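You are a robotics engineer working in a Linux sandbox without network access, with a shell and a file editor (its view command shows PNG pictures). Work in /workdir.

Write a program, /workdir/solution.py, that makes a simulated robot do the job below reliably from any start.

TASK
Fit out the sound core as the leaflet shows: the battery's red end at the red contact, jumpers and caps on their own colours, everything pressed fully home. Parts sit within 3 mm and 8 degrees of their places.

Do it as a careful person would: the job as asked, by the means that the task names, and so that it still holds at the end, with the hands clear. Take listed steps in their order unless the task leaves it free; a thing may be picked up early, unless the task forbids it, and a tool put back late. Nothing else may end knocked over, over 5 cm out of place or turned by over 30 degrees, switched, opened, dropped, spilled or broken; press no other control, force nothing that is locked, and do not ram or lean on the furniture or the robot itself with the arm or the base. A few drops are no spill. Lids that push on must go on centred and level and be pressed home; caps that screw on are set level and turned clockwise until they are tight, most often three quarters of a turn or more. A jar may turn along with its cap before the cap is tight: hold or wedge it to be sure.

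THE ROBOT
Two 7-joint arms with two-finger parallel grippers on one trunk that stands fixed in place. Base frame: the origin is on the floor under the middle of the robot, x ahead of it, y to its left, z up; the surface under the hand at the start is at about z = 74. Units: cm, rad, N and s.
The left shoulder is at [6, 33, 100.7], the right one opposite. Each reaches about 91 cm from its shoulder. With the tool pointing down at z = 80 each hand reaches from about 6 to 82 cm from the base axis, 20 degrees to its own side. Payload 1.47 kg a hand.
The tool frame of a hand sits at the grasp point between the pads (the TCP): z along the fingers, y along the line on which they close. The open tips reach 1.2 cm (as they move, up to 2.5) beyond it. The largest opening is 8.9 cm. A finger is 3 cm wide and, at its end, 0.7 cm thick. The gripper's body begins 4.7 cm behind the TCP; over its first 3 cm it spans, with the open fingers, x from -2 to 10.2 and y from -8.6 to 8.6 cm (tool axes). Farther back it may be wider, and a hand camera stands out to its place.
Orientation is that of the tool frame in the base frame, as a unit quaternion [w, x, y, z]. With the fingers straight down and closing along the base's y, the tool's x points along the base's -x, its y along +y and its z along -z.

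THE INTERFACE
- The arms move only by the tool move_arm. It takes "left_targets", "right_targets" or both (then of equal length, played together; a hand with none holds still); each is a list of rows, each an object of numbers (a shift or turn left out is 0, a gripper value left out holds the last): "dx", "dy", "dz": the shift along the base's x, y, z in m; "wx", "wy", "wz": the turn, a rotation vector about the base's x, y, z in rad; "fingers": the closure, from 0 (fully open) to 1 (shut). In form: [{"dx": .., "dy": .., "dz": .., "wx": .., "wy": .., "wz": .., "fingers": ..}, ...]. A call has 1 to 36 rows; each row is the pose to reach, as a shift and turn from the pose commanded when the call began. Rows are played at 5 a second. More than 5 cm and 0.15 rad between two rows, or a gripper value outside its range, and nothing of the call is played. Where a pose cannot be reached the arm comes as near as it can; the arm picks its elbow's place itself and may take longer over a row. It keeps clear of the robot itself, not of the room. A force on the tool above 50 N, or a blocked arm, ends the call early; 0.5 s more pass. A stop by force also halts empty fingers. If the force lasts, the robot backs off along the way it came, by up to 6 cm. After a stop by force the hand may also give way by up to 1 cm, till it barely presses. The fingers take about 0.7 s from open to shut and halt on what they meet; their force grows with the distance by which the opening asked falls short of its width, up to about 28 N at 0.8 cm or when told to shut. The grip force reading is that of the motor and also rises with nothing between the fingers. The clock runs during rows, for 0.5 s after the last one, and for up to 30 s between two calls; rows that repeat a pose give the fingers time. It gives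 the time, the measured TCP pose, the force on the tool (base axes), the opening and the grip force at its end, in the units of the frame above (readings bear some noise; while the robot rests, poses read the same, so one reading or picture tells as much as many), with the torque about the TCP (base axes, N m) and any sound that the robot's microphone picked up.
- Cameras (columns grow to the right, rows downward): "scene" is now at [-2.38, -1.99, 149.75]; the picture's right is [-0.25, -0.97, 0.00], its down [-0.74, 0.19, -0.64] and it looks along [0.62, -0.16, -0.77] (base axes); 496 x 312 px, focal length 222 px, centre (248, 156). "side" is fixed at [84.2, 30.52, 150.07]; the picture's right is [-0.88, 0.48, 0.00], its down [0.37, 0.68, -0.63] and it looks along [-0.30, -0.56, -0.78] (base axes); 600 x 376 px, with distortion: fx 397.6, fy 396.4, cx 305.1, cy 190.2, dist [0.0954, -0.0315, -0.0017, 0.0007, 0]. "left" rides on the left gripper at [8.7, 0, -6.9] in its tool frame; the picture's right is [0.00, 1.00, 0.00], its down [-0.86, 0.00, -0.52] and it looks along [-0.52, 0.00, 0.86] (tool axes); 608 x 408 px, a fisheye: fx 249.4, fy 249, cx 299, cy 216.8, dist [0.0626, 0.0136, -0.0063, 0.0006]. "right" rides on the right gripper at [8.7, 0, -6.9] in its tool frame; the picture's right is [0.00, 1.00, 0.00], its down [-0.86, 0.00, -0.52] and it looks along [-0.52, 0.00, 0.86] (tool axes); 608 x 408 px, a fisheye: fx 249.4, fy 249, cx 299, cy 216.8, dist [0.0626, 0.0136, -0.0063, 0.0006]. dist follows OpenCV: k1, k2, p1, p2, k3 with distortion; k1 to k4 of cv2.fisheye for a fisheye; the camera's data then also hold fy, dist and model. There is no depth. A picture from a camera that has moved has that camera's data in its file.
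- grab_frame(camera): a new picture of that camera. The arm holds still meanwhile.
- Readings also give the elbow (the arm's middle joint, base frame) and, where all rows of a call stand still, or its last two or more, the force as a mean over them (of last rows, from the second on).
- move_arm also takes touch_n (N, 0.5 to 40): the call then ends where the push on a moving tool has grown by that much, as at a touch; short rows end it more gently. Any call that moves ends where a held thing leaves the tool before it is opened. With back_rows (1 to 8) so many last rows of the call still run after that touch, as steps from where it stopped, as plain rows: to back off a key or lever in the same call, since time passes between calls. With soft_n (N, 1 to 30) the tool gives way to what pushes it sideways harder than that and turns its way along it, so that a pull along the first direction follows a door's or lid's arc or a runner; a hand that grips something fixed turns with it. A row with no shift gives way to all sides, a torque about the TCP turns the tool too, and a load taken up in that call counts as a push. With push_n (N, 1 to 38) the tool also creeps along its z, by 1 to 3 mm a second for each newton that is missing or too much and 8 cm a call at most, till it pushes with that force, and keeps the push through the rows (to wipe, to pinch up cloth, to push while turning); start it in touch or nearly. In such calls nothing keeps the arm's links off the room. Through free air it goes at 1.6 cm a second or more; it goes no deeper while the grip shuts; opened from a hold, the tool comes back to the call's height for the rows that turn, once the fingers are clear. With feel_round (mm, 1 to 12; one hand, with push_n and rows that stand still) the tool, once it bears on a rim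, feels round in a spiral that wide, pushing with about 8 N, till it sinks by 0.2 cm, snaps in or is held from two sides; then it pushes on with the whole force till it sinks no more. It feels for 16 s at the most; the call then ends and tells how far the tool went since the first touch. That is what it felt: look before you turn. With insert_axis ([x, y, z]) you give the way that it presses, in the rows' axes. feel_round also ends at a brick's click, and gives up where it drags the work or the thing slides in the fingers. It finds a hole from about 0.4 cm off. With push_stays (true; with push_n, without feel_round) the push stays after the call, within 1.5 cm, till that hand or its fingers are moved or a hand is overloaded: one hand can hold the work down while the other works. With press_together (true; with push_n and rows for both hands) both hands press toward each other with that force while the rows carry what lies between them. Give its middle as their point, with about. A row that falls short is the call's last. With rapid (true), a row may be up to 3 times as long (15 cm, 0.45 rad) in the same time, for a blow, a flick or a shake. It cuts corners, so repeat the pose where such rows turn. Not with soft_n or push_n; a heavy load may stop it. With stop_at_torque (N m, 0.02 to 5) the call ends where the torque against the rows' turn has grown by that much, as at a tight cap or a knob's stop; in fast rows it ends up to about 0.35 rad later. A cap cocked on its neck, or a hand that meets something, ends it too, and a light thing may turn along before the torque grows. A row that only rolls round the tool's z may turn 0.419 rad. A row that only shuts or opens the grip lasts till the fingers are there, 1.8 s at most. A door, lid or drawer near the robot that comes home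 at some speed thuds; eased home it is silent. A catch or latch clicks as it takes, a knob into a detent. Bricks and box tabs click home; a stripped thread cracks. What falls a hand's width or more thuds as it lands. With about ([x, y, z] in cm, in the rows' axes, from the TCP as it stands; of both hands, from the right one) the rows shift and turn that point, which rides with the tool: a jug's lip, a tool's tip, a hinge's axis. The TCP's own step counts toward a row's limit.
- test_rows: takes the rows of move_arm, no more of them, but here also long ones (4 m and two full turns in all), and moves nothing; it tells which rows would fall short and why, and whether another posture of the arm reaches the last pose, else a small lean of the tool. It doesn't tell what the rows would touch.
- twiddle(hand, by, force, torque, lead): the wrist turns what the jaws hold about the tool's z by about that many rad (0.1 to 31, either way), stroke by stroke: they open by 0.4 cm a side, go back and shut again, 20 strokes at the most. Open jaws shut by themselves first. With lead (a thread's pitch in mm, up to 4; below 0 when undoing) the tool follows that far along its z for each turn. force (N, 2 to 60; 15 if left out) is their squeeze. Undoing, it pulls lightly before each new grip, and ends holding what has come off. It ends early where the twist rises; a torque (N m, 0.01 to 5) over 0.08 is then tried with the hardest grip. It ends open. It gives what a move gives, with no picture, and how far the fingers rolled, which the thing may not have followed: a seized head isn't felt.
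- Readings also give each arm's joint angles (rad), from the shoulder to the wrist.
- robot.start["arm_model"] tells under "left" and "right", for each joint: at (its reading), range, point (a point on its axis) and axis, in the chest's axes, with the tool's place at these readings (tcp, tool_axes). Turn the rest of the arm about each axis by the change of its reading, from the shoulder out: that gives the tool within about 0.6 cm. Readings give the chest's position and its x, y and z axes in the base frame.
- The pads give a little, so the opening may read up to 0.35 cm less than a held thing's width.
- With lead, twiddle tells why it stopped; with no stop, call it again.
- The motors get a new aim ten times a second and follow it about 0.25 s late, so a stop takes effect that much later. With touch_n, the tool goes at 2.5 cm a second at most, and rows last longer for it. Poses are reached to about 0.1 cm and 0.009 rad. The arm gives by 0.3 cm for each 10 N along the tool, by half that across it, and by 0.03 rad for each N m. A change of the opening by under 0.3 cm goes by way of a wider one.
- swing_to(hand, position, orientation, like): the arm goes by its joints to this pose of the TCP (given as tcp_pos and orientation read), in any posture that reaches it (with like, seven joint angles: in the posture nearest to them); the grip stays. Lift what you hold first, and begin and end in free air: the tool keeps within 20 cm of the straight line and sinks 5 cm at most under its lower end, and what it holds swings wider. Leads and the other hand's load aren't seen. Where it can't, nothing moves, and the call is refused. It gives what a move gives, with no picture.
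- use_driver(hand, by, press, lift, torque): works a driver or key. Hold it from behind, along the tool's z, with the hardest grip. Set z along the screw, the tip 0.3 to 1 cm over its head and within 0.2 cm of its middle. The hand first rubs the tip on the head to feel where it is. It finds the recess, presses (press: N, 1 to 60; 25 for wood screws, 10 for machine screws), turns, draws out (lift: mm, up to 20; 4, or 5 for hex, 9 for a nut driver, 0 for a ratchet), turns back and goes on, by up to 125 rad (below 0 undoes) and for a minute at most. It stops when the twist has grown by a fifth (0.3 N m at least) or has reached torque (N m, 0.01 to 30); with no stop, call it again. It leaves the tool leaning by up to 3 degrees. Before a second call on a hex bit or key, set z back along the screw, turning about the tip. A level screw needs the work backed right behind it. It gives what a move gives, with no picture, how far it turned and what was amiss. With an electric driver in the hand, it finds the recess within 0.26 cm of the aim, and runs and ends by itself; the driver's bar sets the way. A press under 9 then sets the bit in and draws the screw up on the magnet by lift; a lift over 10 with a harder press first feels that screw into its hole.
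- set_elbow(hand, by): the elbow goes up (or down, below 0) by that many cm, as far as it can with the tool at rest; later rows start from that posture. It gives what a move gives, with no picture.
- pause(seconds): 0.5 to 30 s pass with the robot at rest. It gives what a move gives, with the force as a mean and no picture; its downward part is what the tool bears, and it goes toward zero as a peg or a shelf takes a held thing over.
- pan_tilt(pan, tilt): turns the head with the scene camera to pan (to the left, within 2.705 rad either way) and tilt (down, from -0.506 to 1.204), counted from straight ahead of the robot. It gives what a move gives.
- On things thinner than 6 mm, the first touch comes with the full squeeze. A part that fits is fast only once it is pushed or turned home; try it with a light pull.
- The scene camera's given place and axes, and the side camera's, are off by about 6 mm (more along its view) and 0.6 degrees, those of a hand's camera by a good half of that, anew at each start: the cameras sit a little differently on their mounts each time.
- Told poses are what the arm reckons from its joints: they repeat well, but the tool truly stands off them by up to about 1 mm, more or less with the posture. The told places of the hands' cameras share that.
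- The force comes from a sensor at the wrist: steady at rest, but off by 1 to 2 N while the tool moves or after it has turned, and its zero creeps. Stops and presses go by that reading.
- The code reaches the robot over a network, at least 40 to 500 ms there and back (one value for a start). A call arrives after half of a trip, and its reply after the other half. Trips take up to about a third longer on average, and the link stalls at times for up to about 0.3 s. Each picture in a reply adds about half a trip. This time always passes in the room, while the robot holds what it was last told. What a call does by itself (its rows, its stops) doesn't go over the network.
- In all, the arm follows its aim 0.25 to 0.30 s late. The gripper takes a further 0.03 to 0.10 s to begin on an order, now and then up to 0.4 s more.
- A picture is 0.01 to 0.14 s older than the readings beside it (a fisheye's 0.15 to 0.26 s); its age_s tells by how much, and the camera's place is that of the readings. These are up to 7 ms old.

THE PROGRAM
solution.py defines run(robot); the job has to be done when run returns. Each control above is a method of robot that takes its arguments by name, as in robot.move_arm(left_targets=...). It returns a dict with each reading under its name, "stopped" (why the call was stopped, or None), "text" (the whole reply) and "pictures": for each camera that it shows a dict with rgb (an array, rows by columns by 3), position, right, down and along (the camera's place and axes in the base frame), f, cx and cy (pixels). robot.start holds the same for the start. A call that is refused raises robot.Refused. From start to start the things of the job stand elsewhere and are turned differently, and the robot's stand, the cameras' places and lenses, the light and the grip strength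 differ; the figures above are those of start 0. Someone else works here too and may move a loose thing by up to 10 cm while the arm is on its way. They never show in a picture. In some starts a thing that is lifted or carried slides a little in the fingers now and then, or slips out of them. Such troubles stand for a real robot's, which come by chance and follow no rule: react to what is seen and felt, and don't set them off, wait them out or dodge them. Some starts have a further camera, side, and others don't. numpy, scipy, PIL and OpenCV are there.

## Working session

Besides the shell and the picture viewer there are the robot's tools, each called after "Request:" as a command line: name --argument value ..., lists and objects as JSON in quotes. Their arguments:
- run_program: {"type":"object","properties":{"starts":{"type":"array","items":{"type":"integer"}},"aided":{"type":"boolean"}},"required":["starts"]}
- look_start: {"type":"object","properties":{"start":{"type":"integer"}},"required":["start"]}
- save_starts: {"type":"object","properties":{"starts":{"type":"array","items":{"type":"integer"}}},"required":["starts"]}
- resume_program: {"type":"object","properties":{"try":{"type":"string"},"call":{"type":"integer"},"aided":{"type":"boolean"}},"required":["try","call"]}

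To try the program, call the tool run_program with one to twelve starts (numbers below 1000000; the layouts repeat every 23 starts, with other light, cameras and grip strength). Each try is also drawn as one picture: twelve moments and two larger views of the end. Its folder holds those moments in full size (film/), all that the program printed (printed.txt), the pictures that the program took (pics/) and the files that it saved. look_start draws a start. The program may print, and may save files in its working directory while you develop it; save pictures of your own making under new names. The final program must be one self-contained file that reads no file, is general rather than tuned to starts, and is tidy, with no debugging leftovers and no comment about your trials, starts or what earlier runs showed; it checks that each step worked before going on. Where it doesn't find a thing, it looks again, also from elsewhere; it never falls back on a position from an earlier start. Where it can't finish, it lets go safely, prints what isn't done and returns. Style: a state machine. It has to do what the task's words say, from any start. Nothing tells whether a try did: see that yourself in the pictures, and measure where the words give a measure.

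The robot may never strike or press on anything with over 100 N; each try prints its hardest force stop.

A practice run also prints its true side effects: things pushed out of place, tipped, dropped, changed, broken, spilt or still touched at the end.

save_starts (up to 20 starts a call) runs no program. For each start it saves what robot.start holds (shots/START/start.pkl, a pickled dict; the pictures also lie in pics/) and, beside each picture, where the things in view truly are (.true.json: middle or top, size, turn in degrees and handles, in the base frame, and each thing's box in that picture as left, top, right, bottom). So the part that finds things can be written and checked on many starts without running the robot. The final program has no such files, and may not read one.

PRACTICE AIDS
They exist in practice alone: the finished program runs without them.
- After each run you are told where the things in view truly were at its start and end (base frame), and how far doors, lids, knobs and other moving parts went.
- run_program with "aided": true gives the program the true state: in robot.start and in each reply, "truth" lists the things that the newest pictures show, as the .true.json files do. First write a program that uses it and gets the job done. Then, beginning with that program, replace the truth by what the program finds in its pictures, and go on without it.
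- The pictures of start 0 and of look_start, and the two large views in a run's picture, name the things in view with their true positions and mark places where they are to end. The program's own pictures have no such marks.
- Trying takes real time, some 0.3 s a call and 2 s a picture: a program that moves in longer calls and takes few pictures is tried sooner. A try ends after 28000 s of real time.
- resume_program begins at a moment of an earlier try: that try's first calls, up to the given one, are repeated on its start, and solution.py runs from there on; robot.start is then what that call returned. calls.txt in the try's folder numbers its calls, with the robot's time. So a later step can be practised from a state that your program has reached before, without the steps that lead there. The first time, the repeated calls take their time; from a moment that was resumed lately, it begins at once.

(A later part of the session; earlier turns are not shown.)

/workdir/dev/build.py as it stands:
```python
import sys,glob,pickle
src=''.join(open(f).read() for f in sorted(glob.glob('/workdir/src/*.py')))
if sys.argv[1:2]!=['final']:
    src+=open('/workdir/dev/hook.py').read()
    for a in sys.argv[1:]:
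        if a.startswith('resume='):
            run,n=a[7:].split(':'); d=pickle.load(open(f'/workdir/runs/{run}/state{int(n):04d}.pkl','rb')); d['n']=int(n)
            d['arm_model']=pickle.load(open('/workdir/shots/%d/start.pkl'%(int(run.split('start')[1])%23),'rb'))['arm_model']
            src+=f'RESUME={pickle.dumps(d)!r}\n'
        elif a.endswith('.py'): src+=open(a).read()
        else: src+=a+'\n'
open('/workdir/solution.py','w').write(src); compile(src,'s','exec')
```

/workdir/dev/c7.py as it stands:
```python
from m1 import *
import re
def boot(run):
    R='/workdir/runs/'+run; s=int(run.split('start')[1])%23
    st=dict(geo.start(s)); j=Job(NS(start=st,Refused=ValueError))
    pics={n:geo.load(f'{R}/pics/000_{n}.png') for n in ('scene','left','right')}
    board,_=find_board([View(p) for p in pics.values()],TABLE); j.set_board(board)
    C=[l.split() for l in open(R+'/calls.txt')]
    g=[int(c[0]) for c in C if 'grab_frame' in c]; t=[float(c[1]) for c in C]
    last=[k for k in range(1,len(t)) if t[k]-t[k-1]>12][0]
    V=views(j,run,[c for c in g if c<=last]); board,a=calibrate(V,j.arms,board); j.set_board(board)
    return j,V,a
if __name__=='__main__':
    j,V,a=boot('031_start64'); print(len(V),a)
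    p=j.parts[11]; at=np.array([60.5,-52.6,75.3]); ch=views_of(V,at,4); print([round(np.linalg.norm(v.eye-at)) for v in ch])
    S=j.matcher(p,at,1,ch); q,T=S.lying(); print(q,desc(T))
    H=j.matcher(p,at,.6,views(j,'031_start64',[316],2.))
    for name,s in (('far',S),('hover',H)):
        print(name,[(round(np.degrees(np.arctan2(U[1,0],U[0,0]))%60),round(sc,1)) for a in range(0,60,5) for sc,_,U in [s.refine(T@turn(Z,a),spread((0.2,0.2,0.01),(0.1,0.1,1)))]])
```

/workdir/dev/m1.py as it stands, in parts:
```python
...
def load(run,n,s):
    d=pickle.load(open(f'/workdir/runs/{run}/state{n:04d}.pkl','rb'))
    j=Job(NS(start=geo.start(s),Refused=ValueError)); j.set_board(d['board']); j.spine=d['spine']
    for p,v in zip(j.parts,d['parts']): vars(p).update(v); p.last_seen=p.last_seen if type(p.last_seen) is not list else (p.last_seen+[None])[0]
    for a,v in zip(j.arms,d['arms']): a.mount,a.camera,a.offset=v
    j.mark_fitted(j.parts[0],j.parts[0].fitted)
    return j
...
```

```bash
cd /workdir; sed -n 118,140p runs/033_start60/calls.txt | cut -c1-150; cat dev/c8.py; cat dev/m1.py
```

```text
118 262.5 s move_arm
119 263.9 s move_arm
120 264.1 s grab_frame
121 267.4 s move_arm
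122 268.7 s move_arm
123 270.3 s move_arm
124 271.3 s move_arm
125 272.4 s move_arm
126 273.6 s move_arm
127 276.0 s move_arm
128 276.1 s grab_frame
129 279.8 s move_arm
130 283.7 s move_arm
131 283.8 s grab_frame
132 286.0 s move_arm
133 286.1 s grab_frame
134 304.3 s move_arm
135 308.6 s move_arm
136 308.7 s grab_frame
137 311.9 s move_arm
138 313.2 s move_arm
139 315.0 s move_arm
140 317.9 s move_arm
from c7 import *
run='033_start60'
j,V,a=boot(run); j.locate(V[:12],V[12:]); print(a,[round(p.quality,2) for p in j.parts])
for p in j.parts[:2]: j.mark_fitted(p,True)
clips=j.parts[2:4]; p=min(clips,key=lambda c:np.linalg.norm(c.middle-[75,19.1,75.3])); print(j.parts.index(p)); p.pose=None
W=views(j,run,(128,131,133)); at=np.array([48.1,1.1,75.1])
q,T=j.matcher(p,at,.9,W).lying(); p.pose=T; print(q,desc(T),T[2,2].round(2),p.middle,apply(inv(j.board),p.middle))
pickle.dump((j.board,[(c.pose,c.fitted) for c in j.parts],j.parts.index(p)),open('s60.pkl','wb'))
cv2.imwrite('../pics/b.png',np.hstack([overlay(v,[(p.kind.shape,T)],p.middle,4,400) for v in W])[:,:,::-1])
g=grips_of(p.kind); relief=Relief(j.board,j.things(p))
take,taken=g.options(T,relief,j.arms,.5); take=take+g.costs
for a in range(len(g.poses)):
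    c=take[:,a].min(1)
    if np.isfinite(c).any(): arm=c.argmin(); print(a,g.widths[a],c.round(1),desc(taken(arm,a,take[arm,a].argmin())))
for d in ([0],[0,.5,1]): m=plan_move(p.kind,T,j.seat(p),relief,j.arms,d); print(d,m and (desc(m.take),desc(m.put),m.seats))
print(relief.free_spot(), plan_sweep(p.kind.shape,T,relief,j.arms) is not None)
from eng import *
def desc(T): return f"{np.degrees(np.arcsin(T[2,0])):.0f}/{np.degrees(np.arcsin(T[2,1])):.0f}y{np.degrees(np.arctan2(T[1,0],T[0,0])):.0f}"
def load(run,n,s):
    d=pickle.load(open(f'/workdir/runs/{run}/state{n:04d}.pkl','rb'))
    j=Job(NS(start=geo.start(s),Refused=ValueError)); j.set_board(d['board']); j.spine=d['spine']
    for p,v in zip(j.parts,d['parts']): vars(p).update(v); p.last_seen=p.last_seen if type(p.last_seen) is not list else (p.last_seen+[None])[0]
    for a,v in zip(j.arms,d['arms']): a.mount,a.camera,a.offset=v
    j.mark_fitted(j.parts[0],j.parts[0].fitted)
    return j
if __name__=='__main__':
    j=load('021_start14',356,14); p=j.parts[9]; k=p.kind; g=grips_of(k)
    relief=Relief(j.board,j.things(p)); spot=relief.free_spot((48,0)); print(spot,p.middle,desc(p.pose),len(p.missed))
    rests = k.distinct(k.rests[np.isfinite([k.unsteadiness(r) for r in k.rests])], 25, k.turns)
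    stages=k.laid(rests,spot,spot[2]); seat=g.options(j.seat(p),relief,j.arms,3.)[0]
    B=[g.options(s,relief,j.arms,.5)[0] for s in stages]
    for s,b in zip(stages,B): print(desc(s),apply(s,k.shape.middle)[2].round(2),k.unsteadiness(s),(b+g.costs).min().round(1),'direct',(b+g.costs+seat).min().round(1),'to',[(b+g.costs+c).min().round(0) for c in B[:1]+B[-2:]])
    for dz in (-.1,-.05,0,.05):
        b=g.options(shift(z=dz)@p.pose,relief,j.arms,.5,p.missed)[0]; print(dz,(b+g.costs+seat).min(),np.array([(b+g.costs+c).min().round(0) for c in B]))
def views(j,run,calls,opening=8.88):
    R='/workdir/runs/'+run; g=[int(l.split()[0]) for l in open(R+'/calls.txt') if 'grab_frame' in l]
    p=[f for f in sorted(glob.glob(R+'/pics/*.png')) if '/000_' not in f]
    return [HandView(geo.load(f),j.arms['right' in f[-10:]],opening) for c,f in zip(g,p) if c in calls]
```

```bash
cd /workdir; cat src/70_bench.py
```

```text
# ---------------------------------------------------------------- the bench

# The leaflet's steps: the part, its place along the spine, its height over the spine's floor, and how deep it goes in.
STEPS = (('speaker', -13.77, 0, 0.9), ('battery', -9.18, 0, 1.7), ('clip', -11.08, 0, 1.4), ('clip', -7.28, 0, 1.4),
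         ('sound card', -2.59, 0, 0.5), ('switch block', 4.6, 0, 0.6), ('red jumper', -3.99, 1.25, 0.6),
         ('white jumper', -1.19, 1.25, 0.6), ('cutoff pin', 1.21, 0.27, 0.9), ('orange cap', 3.5, 1.55, 0.77),
         ('blue cap', 5.7, 1.55, 0.77), ('crystal', 8.6, 0, 0.7), ('light module', 11.9, 0, 0.9),
         ('lens', 14.14, 0, 0.9), ('cage', 8.6, 0, 0.7))
PLAIN = ('speaker', 'crystal', 'light module', 'lens')  # these only slide in; all the others snap
HOSTS = {'red jumper': 'sound card', 'white jumper': 'sound card', 'orange cap': 'switch block',
         'blue cap': 'switch block'}
# Parts that are easy to tell are looked for first, so that they are not taken for the others.
SEARCHES = (('battery', 'sound card', 'switch block', 'light module', 'cage', 'lens', 'crystal', 'clip'),
            ('speaker', 'red jumper', 'orange cap', 'blue cap'), ('white jumper', 'cutoff pin'))
TABLE = 74.
CRUISE = 5.3  # nothing stands higher than this over the board
FOUND, SURE = 0.3, 0.47  # the quality of a match that is worth a closer look, and of one that needs none
# Places to look from, along and across the board: over where parts are laid out, and over where they may roll.
INNER_STOPS = ((7, -14), (21, -14), (34, -13), (34, 6), (21, 7), (7, 7))
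OUTER_STOPS = ((30, 19), (47, 12), (48, -6), (46, -23), (28, -26), (9, -26))


class Mishap(Exception):
    """A step did not go as it should."""


class Part:
    """One part: its seat on the spine, where it is now if that is known, and what has been tried with it."""

    def __init__(self, name, x, height, depth):
        self.name, self.kind, self.snaps = name, KINDS[name], name not in PLAIN
        self.seat, self.depth, self.fitted, self.snapped = shift(x, 0, FLOOR + height), depth, False, False
        self.pose, self.quality, self.last_seen = None, 0, None
        self.tries, self.missed, self.ruled_out = collections.Counter(), [], []

    @property
    def middle(self):
        return apply(self.pose, self.kind.shape.middle)

    @property
    def least(self):
        """The quality that a match must have; less is asked the longer the part has been looked for."""
        return FOUND - 0.012 * self.tries['search']

    def lose(self):
        if self.pose is not None:
            self.last_seen, self.pose = self.middle, None


class Bench:
    """What is known of the things on the table, and the ways to move over them and to look at them."""

    def __init__(self, robot):
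        self.arms, self.parts = [Arm(robot, hand) for hand in HANDS], [Part(*step) for step in STEPS]
        self.arm = None  # the arm that is at work; the other one is parked
        self.board, self.spine, self.assembly, self.room = None, None, SPINE, None
        self.views, self.load = [], np.empty((0, 3))

    def set_board(self, board):
        self.board, self.spine, self.room = board, board, Relief(board, [])
        for arm in self.arms:
            arm.wall = board @ shift(WALLS[0])

    def loose(self, *but):
        return [part for part in self.parts if part.pose is not None and not part.fitted and part not in but]

    def things(self, *but):
        """The shape and the pose of everything that is known to stand on the table."""
        loose = [(part.kind.shape, part.pose) for part in self.loose(*but)]
        return [(self.assembly, self.spine), (FITTINGS, self.board)] + loose

    def forget(self):
        """Drops all that is known of the loose parts, so that they are looked for anew."""
        for part in self.parts:
            if not part.fitted:
                part.lose()
                part.ruled_out = []

    def seat(self, part):
        return self.spine @ part.seat

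    def open_latches(self):
        """How many of the fitted parts that snap have not been heard to, or have popped out again."""
        sounds = collections.Counter(sound for arm in self.arms for sound in arm.sounds)
        return sum(part.snaps for part in self.parts if part.fitted) - sounds['snap'] + sounds['pop']

    def mark_fitted(self, part, fitted):
        part.fitted = fitted
        solids = [solid.moved(other.seat) for other in self.parts if other.fitted for solid in other.kind.shape.solids]
        self.assembly = Shape(SPINE.solids + solids, 0.15, 0.25)

    # Moving over the table

    def raised(self, tools, openings, margin=0):
        """The tool poses, lifted till the hand and its load are above all parts, and drawn back from the leaflet."""
        hands = [hand_points(round(2 * float(opening)) / 2) for opening in openings]
        points = np.concatenate([self.load] + [np.r_[fingers[::7], body] for fingers, body in hands])
        lift = self.board[2, 3] + CRUISE + margin - apply(tools, points)[..., 2].min(-1)
        tools = pose(at=lift.clip(0)[:, None] * Z) @ tools
        back = LEAN * (1 - self.room.clearance(tools, points, 2)).clip(0, 24)
        return pose(at=-back[:, None] * self.board[:3, 1]) @ tools

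    def travel(self, arm, goal, opening=None):
        """Takes a hand up, across, and to the goal or as near above it as is safe; the other hand is parked first."""
        if self.arm not in (None, arm):
            self.park()
        self.arm, openings = arm, [arm.opening, arm.opening if opening is None else opening]
        way = self.raised(arm.way(*self.raised(np.array([arm.pose, goal]), openings)), openings)
        went = way[0, 2, 3] < arm.pose[2, 3] + 0.3 or arm.follow(way[:1], 1.5, rest=0)
        easy, last = arm.ease(arm.joints, way), len(way) - 1
        if went and easy <= last:
            postures, reached = arm.inverse(self.raised(way, openings, 5))
            resumes = (k for k in range(easy, last) if reached[k] and k + arm.ease(postures[k], way[k:]) > last)
            onward = next(resumes, last)
            went, way = self.swing_over(way[:max(easy - 1, 1)], way[onward], openings), way[onward:]
        if not (went and arm.follow(way, 2.5 if len(self.load) else 4.8, opening)):
            reason = (arm.reply['stopped'] or 'out of reach').split(';')[0]
            raise Mishap(f'the {arm.hand} hand did not get to its goal ({reason})')

    def swing_over(self, lead, goal, openings):
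        """Goes along the lead and then by the joints, high above everything, over a stretch that rows take badly."""
        arm = self.arm
        ends = np.array([arm.within_reach(T) for T in self.raised(np.array([lead[-1], goal]), openings, 5)])
        arc = arm.forward(np.linspace(*arm.inverse(ends)[0], 13))[0]
        ends[:, :2, 3] += max((self.raised(arc, openings) - arc)[:, :2, 3], key=np.linalg.norm)
        if not arm.follow([*lead, ends[0]], rest=0):
            return False
        return arm.swing(ends[1]) or arm.follow(self.raised(arm.way(*ends), openings))

    def park(self):
        if self.arm:
            self.travel(self.arm, PARKED[self.arm.hand], WIDEST)
            self.arm = None

    # Looking

    def aim(self, arm, eye, target, yaws):
        """The cost and the tool pose of the best way to have an arm's camera at or over `eye`, facing the target."""
        turns = np.array([turn(Z, yaw) @ turn(Y, -tilt) @ DOWN for yaw in yaws for tilt in (40, 25, 10, 0, -10)])
        tools = self.raised(pose(turns[:, :3, :3], eye - turns[:, :3, :3] @ arm.camera[:3, 3]), [WIDEST])
        eyes, sights = apply(tools, arm.camera[:3, 3]), tools[:, :3, :3] @ unit(Z - 0.3 * X)
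        aside = np.arccos(np.einsum('ni,ni->n', sights, unit(target - eyes)).clip(-1, 1))
        costs = arm.effort(tools) + (aside / 0.4) ** 2 + 0.4 * np.linalg.norm(eyes - eye, axis=1)
        costs += angle_between(tools, arm.pose) / 150
        return costs.min() + 0.7 * (arm is not self.arm), tools[costs.argmin()]

    def look(self, eye, target, arms=None, yaws=range(-120, 121, 30)):
        """Takes a picture of the target from about that place, if an arm gets there."""
        ways = [(*self.aim(arm, eye, target, yaws), arm) for arm in arms or self.arms]
        cost, tool, arm = min(ways, key=lambda way: way[0])
        if np.isfinite(cost):
            with contextlib.suppress(Mishap):
                self.travel(arm, tool, WIDEST)
                self.views.append(arm.picture())

    def look_round(self, at, height, angles):
        """New pictures of a place from several sides."""
        self.views = []
        for angle in angles:
            self.look(np.r_[at[:2], self.board[2, 3] + height] + turn(Z, angle)[:3, 0] * height / 2, at)
        return self.views[:]

    def tour(self, stops, height):
        """New pictures from over those places, with each arm on its own side."""
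        self.views = []
        for arm, side in zip(self.arms, (-1, 1)):
            for x, y in stops:
                eye, target = apply(self.board, [(side * x, y, height), (side * x, 0.8 * y - 1, 0)])
                self.look(eye, target, [arm], range(-90, 91, 30))
        return self.views[:]

    def locate(self, views, close=()):
        """Looks in the pictures for each part whose place is not known; the close ones only help to fit it."""
        for names in SEARCHES if views else ():
            parts = [part for name in names for part in self.parts if part.name == name and part.pose is None]
            hinted = hints(views, self.board, self.things(), {part.kind for part in parts}) if parts else {}
            for part in parts:
                part.quality, reach = part.least, 0.7 + 0.25 * part.kind.shape.radius
                for at in self.places(part, hinted[part.kind]):
                    chosen = views_of([*views, *close], at, 4)
                    if chosen and part.quality < SURE:
                        quality, T = self.matcher(part, at, reach, chosen).lying()
                        if quality > part.quality:
                            part.quality, part.pose = quality, T

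    def matcher(self, part, at, reach, views):
        return Search(part.kind, at, reach, views, self.board, self.things(part))

    def places(self, part, hinted):
        """Where a part may lie: at its hints or where it was last seen, and on the spine only once it is missed."""
        places = list(hinted)
        if part.last_seen is not None:
            along = (0, -2, 2, -4, 4) if over_spine(self.board, part.last_seen) else (0,)
            places += [part.last_seen + step * self.spine[:3, 0] for step in along]
        taken = [other.middle for other in self.loose()] + part.ruled_out
        return [at for at in places if all(np.linalg.norm((at - other)[:2]) > 1.2 for other in taken)
                and (part.tries['search'] or not over_spine(self.board, at))]

    def see_spine(self, view, near, hiders):
        """Finds in a picture where the spine lies now, for it has some play between its stops."""
        found = [fit([view], self.assembly, T, spread((0.2, 0.2, 0.05), (0.1, 0.1, 0.5)), hiders,
                     keep=lambda points: np.linalg.norm(points - near, axis=1) < 9)
                 for T in [self.spine, *self.board @ turn(Z, [-0.7, 0, 0.7])]]
        self.spine, agreement = max(found, key=lambda item: item[1])
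        return agreement
```

```bash
cd /workdir/dev; export OMP_NUM_THREADS=1 OPENBLAS_NUM_THREADS=1; cat > c11.py <<'E'
from c7 import *
run='033_start60'
j,V,a=boot(run); B,P,i=pickle.load(open('s60.pkl','rb')); print(i,[f for _,f in P],[T is None for T,_ in P])
R='/workdir/runs/'+run; p=[f for f in sorted(glob.glob(R+'/pics/*.png')) if '/000_' not in f]
g=[int(l.split()[0]) for l in open(R+'/calls.txt') if 'grab_frame' in l]; print([(c,f[-12:]) for c,f in zip(g,p) if 115<c<140])
d=dict(spine=B,board=B,parts=[dict(pose=T,fitted=f,quality=.6,last_seen=None) for T,f in P],arms=[(a.mount,a.camera,a.offset) for a in j.arms],arm=0)
print([a.hand for a in j.arms])
pickle.dump(d,open(R+'/state0133.pkl','wb'))
E
python c11.py
```

```text
2 [True, True, False, False, False, False, False, False, False, False, False, False, False, False, False] [False, False, False, False, False, False, False, False, False, False, False, False, False, False, False]
[(117, '142_left.png'), (120, '146_left.png'), (128, '154_left.png'), (131, '158_left.png'), (133, '160_left.png'), (136, '64_right.png')]
['left', 'right']
```

```bash
cd /workdir; python dev/build.py STOP=4 resume=033_start60:133
```

```text
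(no output)
```

Request:
resume_program --try "033_start60" --call 133

```text
start 60: the program ran to its end; ended at 596 s after 163 calls; force stops 0; side effects: none; picture: runs/035_start60/film.png
truly, at the start (base frame, cm): speaker middle [50.7, 19.9, 76.4], turned -109.0 degrees; lens block middle [54.8, -21.8, 76.4], turned 53.0 degrees; copper light module middle [74.9, -18.6, 75.2], turned -113.0 degrees; purple crystal middle [71.1, -43.9, 76.4], turned 0.0 degrees; crystal cage middle [75.6, -35.7, 75.9], turned 28.0 degrees; green battery middle [69.8, 27.6, 74.9], turned -54.0 degrees; battery clip middle [75.0, 19.1, 75.3], turned -54.0 degrees; battery clip middle [77.5, 16.4, 75.1], turned 33.0 degrees; sound card middle [47.2, 5.9, 75.5], turned 103.0 degrees; red jumper middle [75.7, 8.8, 75.0], turned 114.0 degrees; white jumper middle [76.2, 2.9, 74.8], turned -85.0 degrees; cutoff pin middle [52.7, -32.9, 76.1], turned -177.0 degrees; switch block middle [55.3, -0.6, 76.2], turned -57.0 degrees; orange button cap middle [49.8, -26.8, 75.7], turned 33.0 degrees; blue button cap middle [65.1, -37.9, 75.7], turned 67.0 degrees; core spine middle [60.8, -10.2, 76.2], turned -90.0 degrees
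truly, at the end (base frame, cm): speaker middle [60.7, 3.6, 77.0], turned -90.0 degrees; lens block middle [54.8, -21.8, 76.4], turned 53.0 degrees; copper light module middle [74.9, -18.6, 75.2], turned -113.0 degrees; purple crystal middle [71.1, -43.9, 76.4], turned 0.0 degrees; crystal cage middle [75.6, -35.7, 75.9], turned 28.0 degrees; green battery middle [60.8, -1.0, 76.6], turned -90.0 degrees; battery clip middle [60.7, 0.9, 76.8], turned 90.0 degrees; battery clip middle [60.8, -2.9, 76.8], turned -90.0 degrees; sound card middle [47.2, 5.9, 75.5], turned 103.0 degrees; red jumper middle [75.7, 8.8, 75.0], turned 114.0 degrees; white jumper middle [76.2, 2.9, 74.8], turned -85.0 degrees; cutoff pin middle [52.7, -32.9, 76.1], turned -177.0 degrees; switch block middle [55.3, -0.6, 76.2], turned -57.0 degrees; orange button cap middle [49.8, -26.8, 75.7], turned 33.0 degrees; blue button cap middle [65.1, -37.9, 75.7], turned 67.0 degrees; core spine middle [60.8, -10.2, 76.2], turned -90.0 degrees
Not done: the sound card is not fitted.
Not done: the switch block is not fitted.
Not done: the red jumper is not fitted.
Not done: the white jumper is not fitted.
Not done: the cutoff pin is not fitted.
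Not done: the orange cap is not fitted.
Not done: the blue cap is not fitted.
Not done: the crystal is not fitted.
Not done: the light module is not fitted.
Not done: the lens is not fitted.
Not done: the cage is not fitted.
```

```bash
cd /workdir/runs; cut -c1-170 035_start60/log.txt | head -70
```

```text
/workdir/runs/035_start60 None
plan [clip] #133 t=286 real=358
make_room [clip] #133 t=286 real=358
search [clip] #133 t=286 real=359
   #183 swing {'hand': 'right'} F [ 0.   0.  -0.3] o 8.87 q [-0.66 -0.7   0.86  2.75  0.42  0.95  1.38] > [ 0.26 -0.42  0.01  2.72 -0.2   0.91  1.97] 
   q [0.52, 0.58, 0.68, 0.57, 0.67, 0.58, 0.55, 0.62, 0.63, 0.74, 0.7, 0.29, 0.39, 0.19, 0.15, -0.04, -0.0, 0.39, 0.56] missing []
plan [clip] #185 t=355 real=500
make_room [clip] #185 t=355 real=500
nudge [clip] #185 t=355 real=501
   #188 move_ {'touch_n': 3} F [0.4 0.1 0.2] o 0.0  
   #189 move_ {'touch_n': 3} F [ 0.  -0.2  0.4] o 0.0  TOUCH
search [clip] #189 t=396 real=544
   #213 swing {'hand': 'left'} F [ 0.   0.1 -0.3] o 8.87 q [-0.23 -0.15  0.84  2.46 -0.28  1.06  2.34] > [ 0.68 -0.07  0.02  2.4  -0.36  1.12  2.48] 
   #242 swing {'hand': 'right'} F [-1.1 -0.3 -1.9] o 8.87 q [-0.65 -0.7   0.87  2.76  0.42  0.93  1.39] > [ 0.26 -0.41  0.01  2.72 -0.21  0.89  1.98] 
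   q [0.6] missing []
plan [clip] #244 t=471 real=682
    right 2.72 8/16y53 > -15/0y60 False
pick [clip] #244 t=471 real=688
   #248 move_ {'touch_n': 5} F [-0.2  0.3  0.2] o 3.37  
   #249 move_ {} F [ 0.  -0.1  0.1] o 2.72  
   hover q0.61 [-0.1  -0.11 -0.  ] [-0.   0.   0.1]
carry [clip] #249 t=493 real=716
set_down [clip] #251 t=496 real=725
   #252 move_ {'touch_n': 4} F [ 0.   0.  -0.3] o 2.72  
   #253 move_ {'touch_n': 2.5} F [ 0.  -0.1  0.2] o 2.72  TOUCH
   #254 move_ {} F [-0.2  0.1  0.1] o 3.32  
inspect [clip] #254 t=503 real=737
   q [0.6] [ -8.54 -18.09  -0.5 ] -90/-0y-144
plan [clip] #261 t=516 real=758
    left 2.72 60/-0y60 > -30/0y-90 True
pick [clip] #261 t=516 real=764
   #265 move_ {'touch_n': 5} F [-0.2  0.1 -0.2] o 3.37  
   #266 move_ {} F [-0.3  0.2  0.1] o 2.69  
   hover q0.66 [ 0.03  0.   -0.  ] [ 0.  -0.   0.1]
carry [clip] #266 t=533 real=784
align [clip] #269 t=541 real=801
   #270 move_ {'touch_n': 4} F [ 0.1  0.1 -0.1] o 2.69  
   SHORT [-0.12  0.13  2.78] [ 0.3 -0.2 -0. ] [ 0.73  1.3  -0.09  0.38 -0.32  1.8  -0.9 ] ['left hand out of reach, approached as far as the arm can: row 1 (row 1: the ar
   #271 move_ {'touch_n': 4} F [ 0.  -0.1 -0.2] o 2.69  
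   #272 hold q0.50 slide -0.02 [-0.01 -0.05 -0.01]
   spine a0.61 [-0.11  0.05 -0.03] [-0.  -0.3 -0.4]
insert [clip] #272 t=544 real=810
   #273 move_ {'touch_n': 4} F [ 0.4 -0.1  0.3] o 2.69 rel [-0.08  0.04  1.71] 0.3d 
   #274 move_ {'touch_n': 3} F [ 0.1 -0.2  0.8] o 2.69 rel [0.01 0.03 1.23] 0.2d TOUCH
   #275 move_ {'push_n': 5, 'soft_n': 2} F [ 0.  -0.2  4.8] o 2.69 rel [0.01 0.03 1.2 ] 0.3d 
   #276 move_ {'push_n': 8, 'feel_round': 3} F [-0.2  0.2  1. ] o 2.69 rel [ 0.14 -0.03  0.11] 1.5d STOP stopped in row 6 (left hand): it sank and bears again, or is held
   #277 move_ {} F [-0.2  0.1  0.1] o 3.32 rel [ 0.14 -0.04  0.11] 1.5d 
check [clip] #277 t=563 real=861
   spine a0.63 [-0.17 -0.12 -0.  ] [-0.  -0.3  0.1]
   #280 seated q0.54 h0.03
plan [clip] #280 t=566 real=866
    left 2.72 15/0y33 > 15/0y-90 True
pick [clip] #280 t=566 real=867
   #284 move_ {'touch_n': 5} F [0.1 0.1 0.1] o 3.32  
   #285 move_ {} F [0.  0.  0.3] o 2.69  
   hover q0.64 [ 0.09 -0.06 -0.  ] [-0.   0.  -0.1]
carry [clip] #285 t=576 real=881
align [clip] #288 t=583 real=895
   #289 move_ {'touch_n': 4} F [ 0.2  0.1 -0.2] o 2.69  
   #290 hold q0.26 slide 0.03 [0.02 0.02 0.02]
   spine a0.62 [-0.2  -0.06 -0.02] [-0.  -0.   0.2]
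insert [clip] #290 t=586 real=902
   #291 move_ {'touch_n': 4} F [ 0.2  0.  -0.1] o 2.69 rel [-0.01 -0.01  1.64] 0.3d 
   #292 move_ {'touch_n': 3} F [-0.3 -0.1 -0.5] o 2.69 rel [ 0.02 -0.01  0.07] 0.4d TOUCH heard: snap
   #293 move_ {} F [0.1 0.  0.1] o 3.32 rel [0.03 0.02 0.11] 0.4d 
check [clip] #293 t=593 real=917
   spine a0.60 [-0.17 -0.03 -0.03] [-0.  -0.   0.2]
   #296 seated q0.42 h0.09
END 296 real=922 cpu=54
```

```bash
cd /workdir; python dev/build.py final; cp solution.py /tmp/final_v32.py; rm -rf /tmp/src_v32; cp -r src /tmp/src_v32; awk 'length>120' solution.py | wc -l; wc -l solution.py; grep -nE "open\(|pickle|truth|debug|TODO|trial|start ?[0-9]" solution.py; python -m pyflakes solution.py 2>&1 | head; grep -n "print(" solution.py
```

```text
0
1884 solution.py
python3.13: No module named pyflakes
1492:                print(f'Mishap: {mishap}.')
1501:                print(f'Not done: the {part.name} is not fitted.')
1503:            print('Not done: a part has not snapped home.')
1524:        print('The board is nowhere to be seen.')
```

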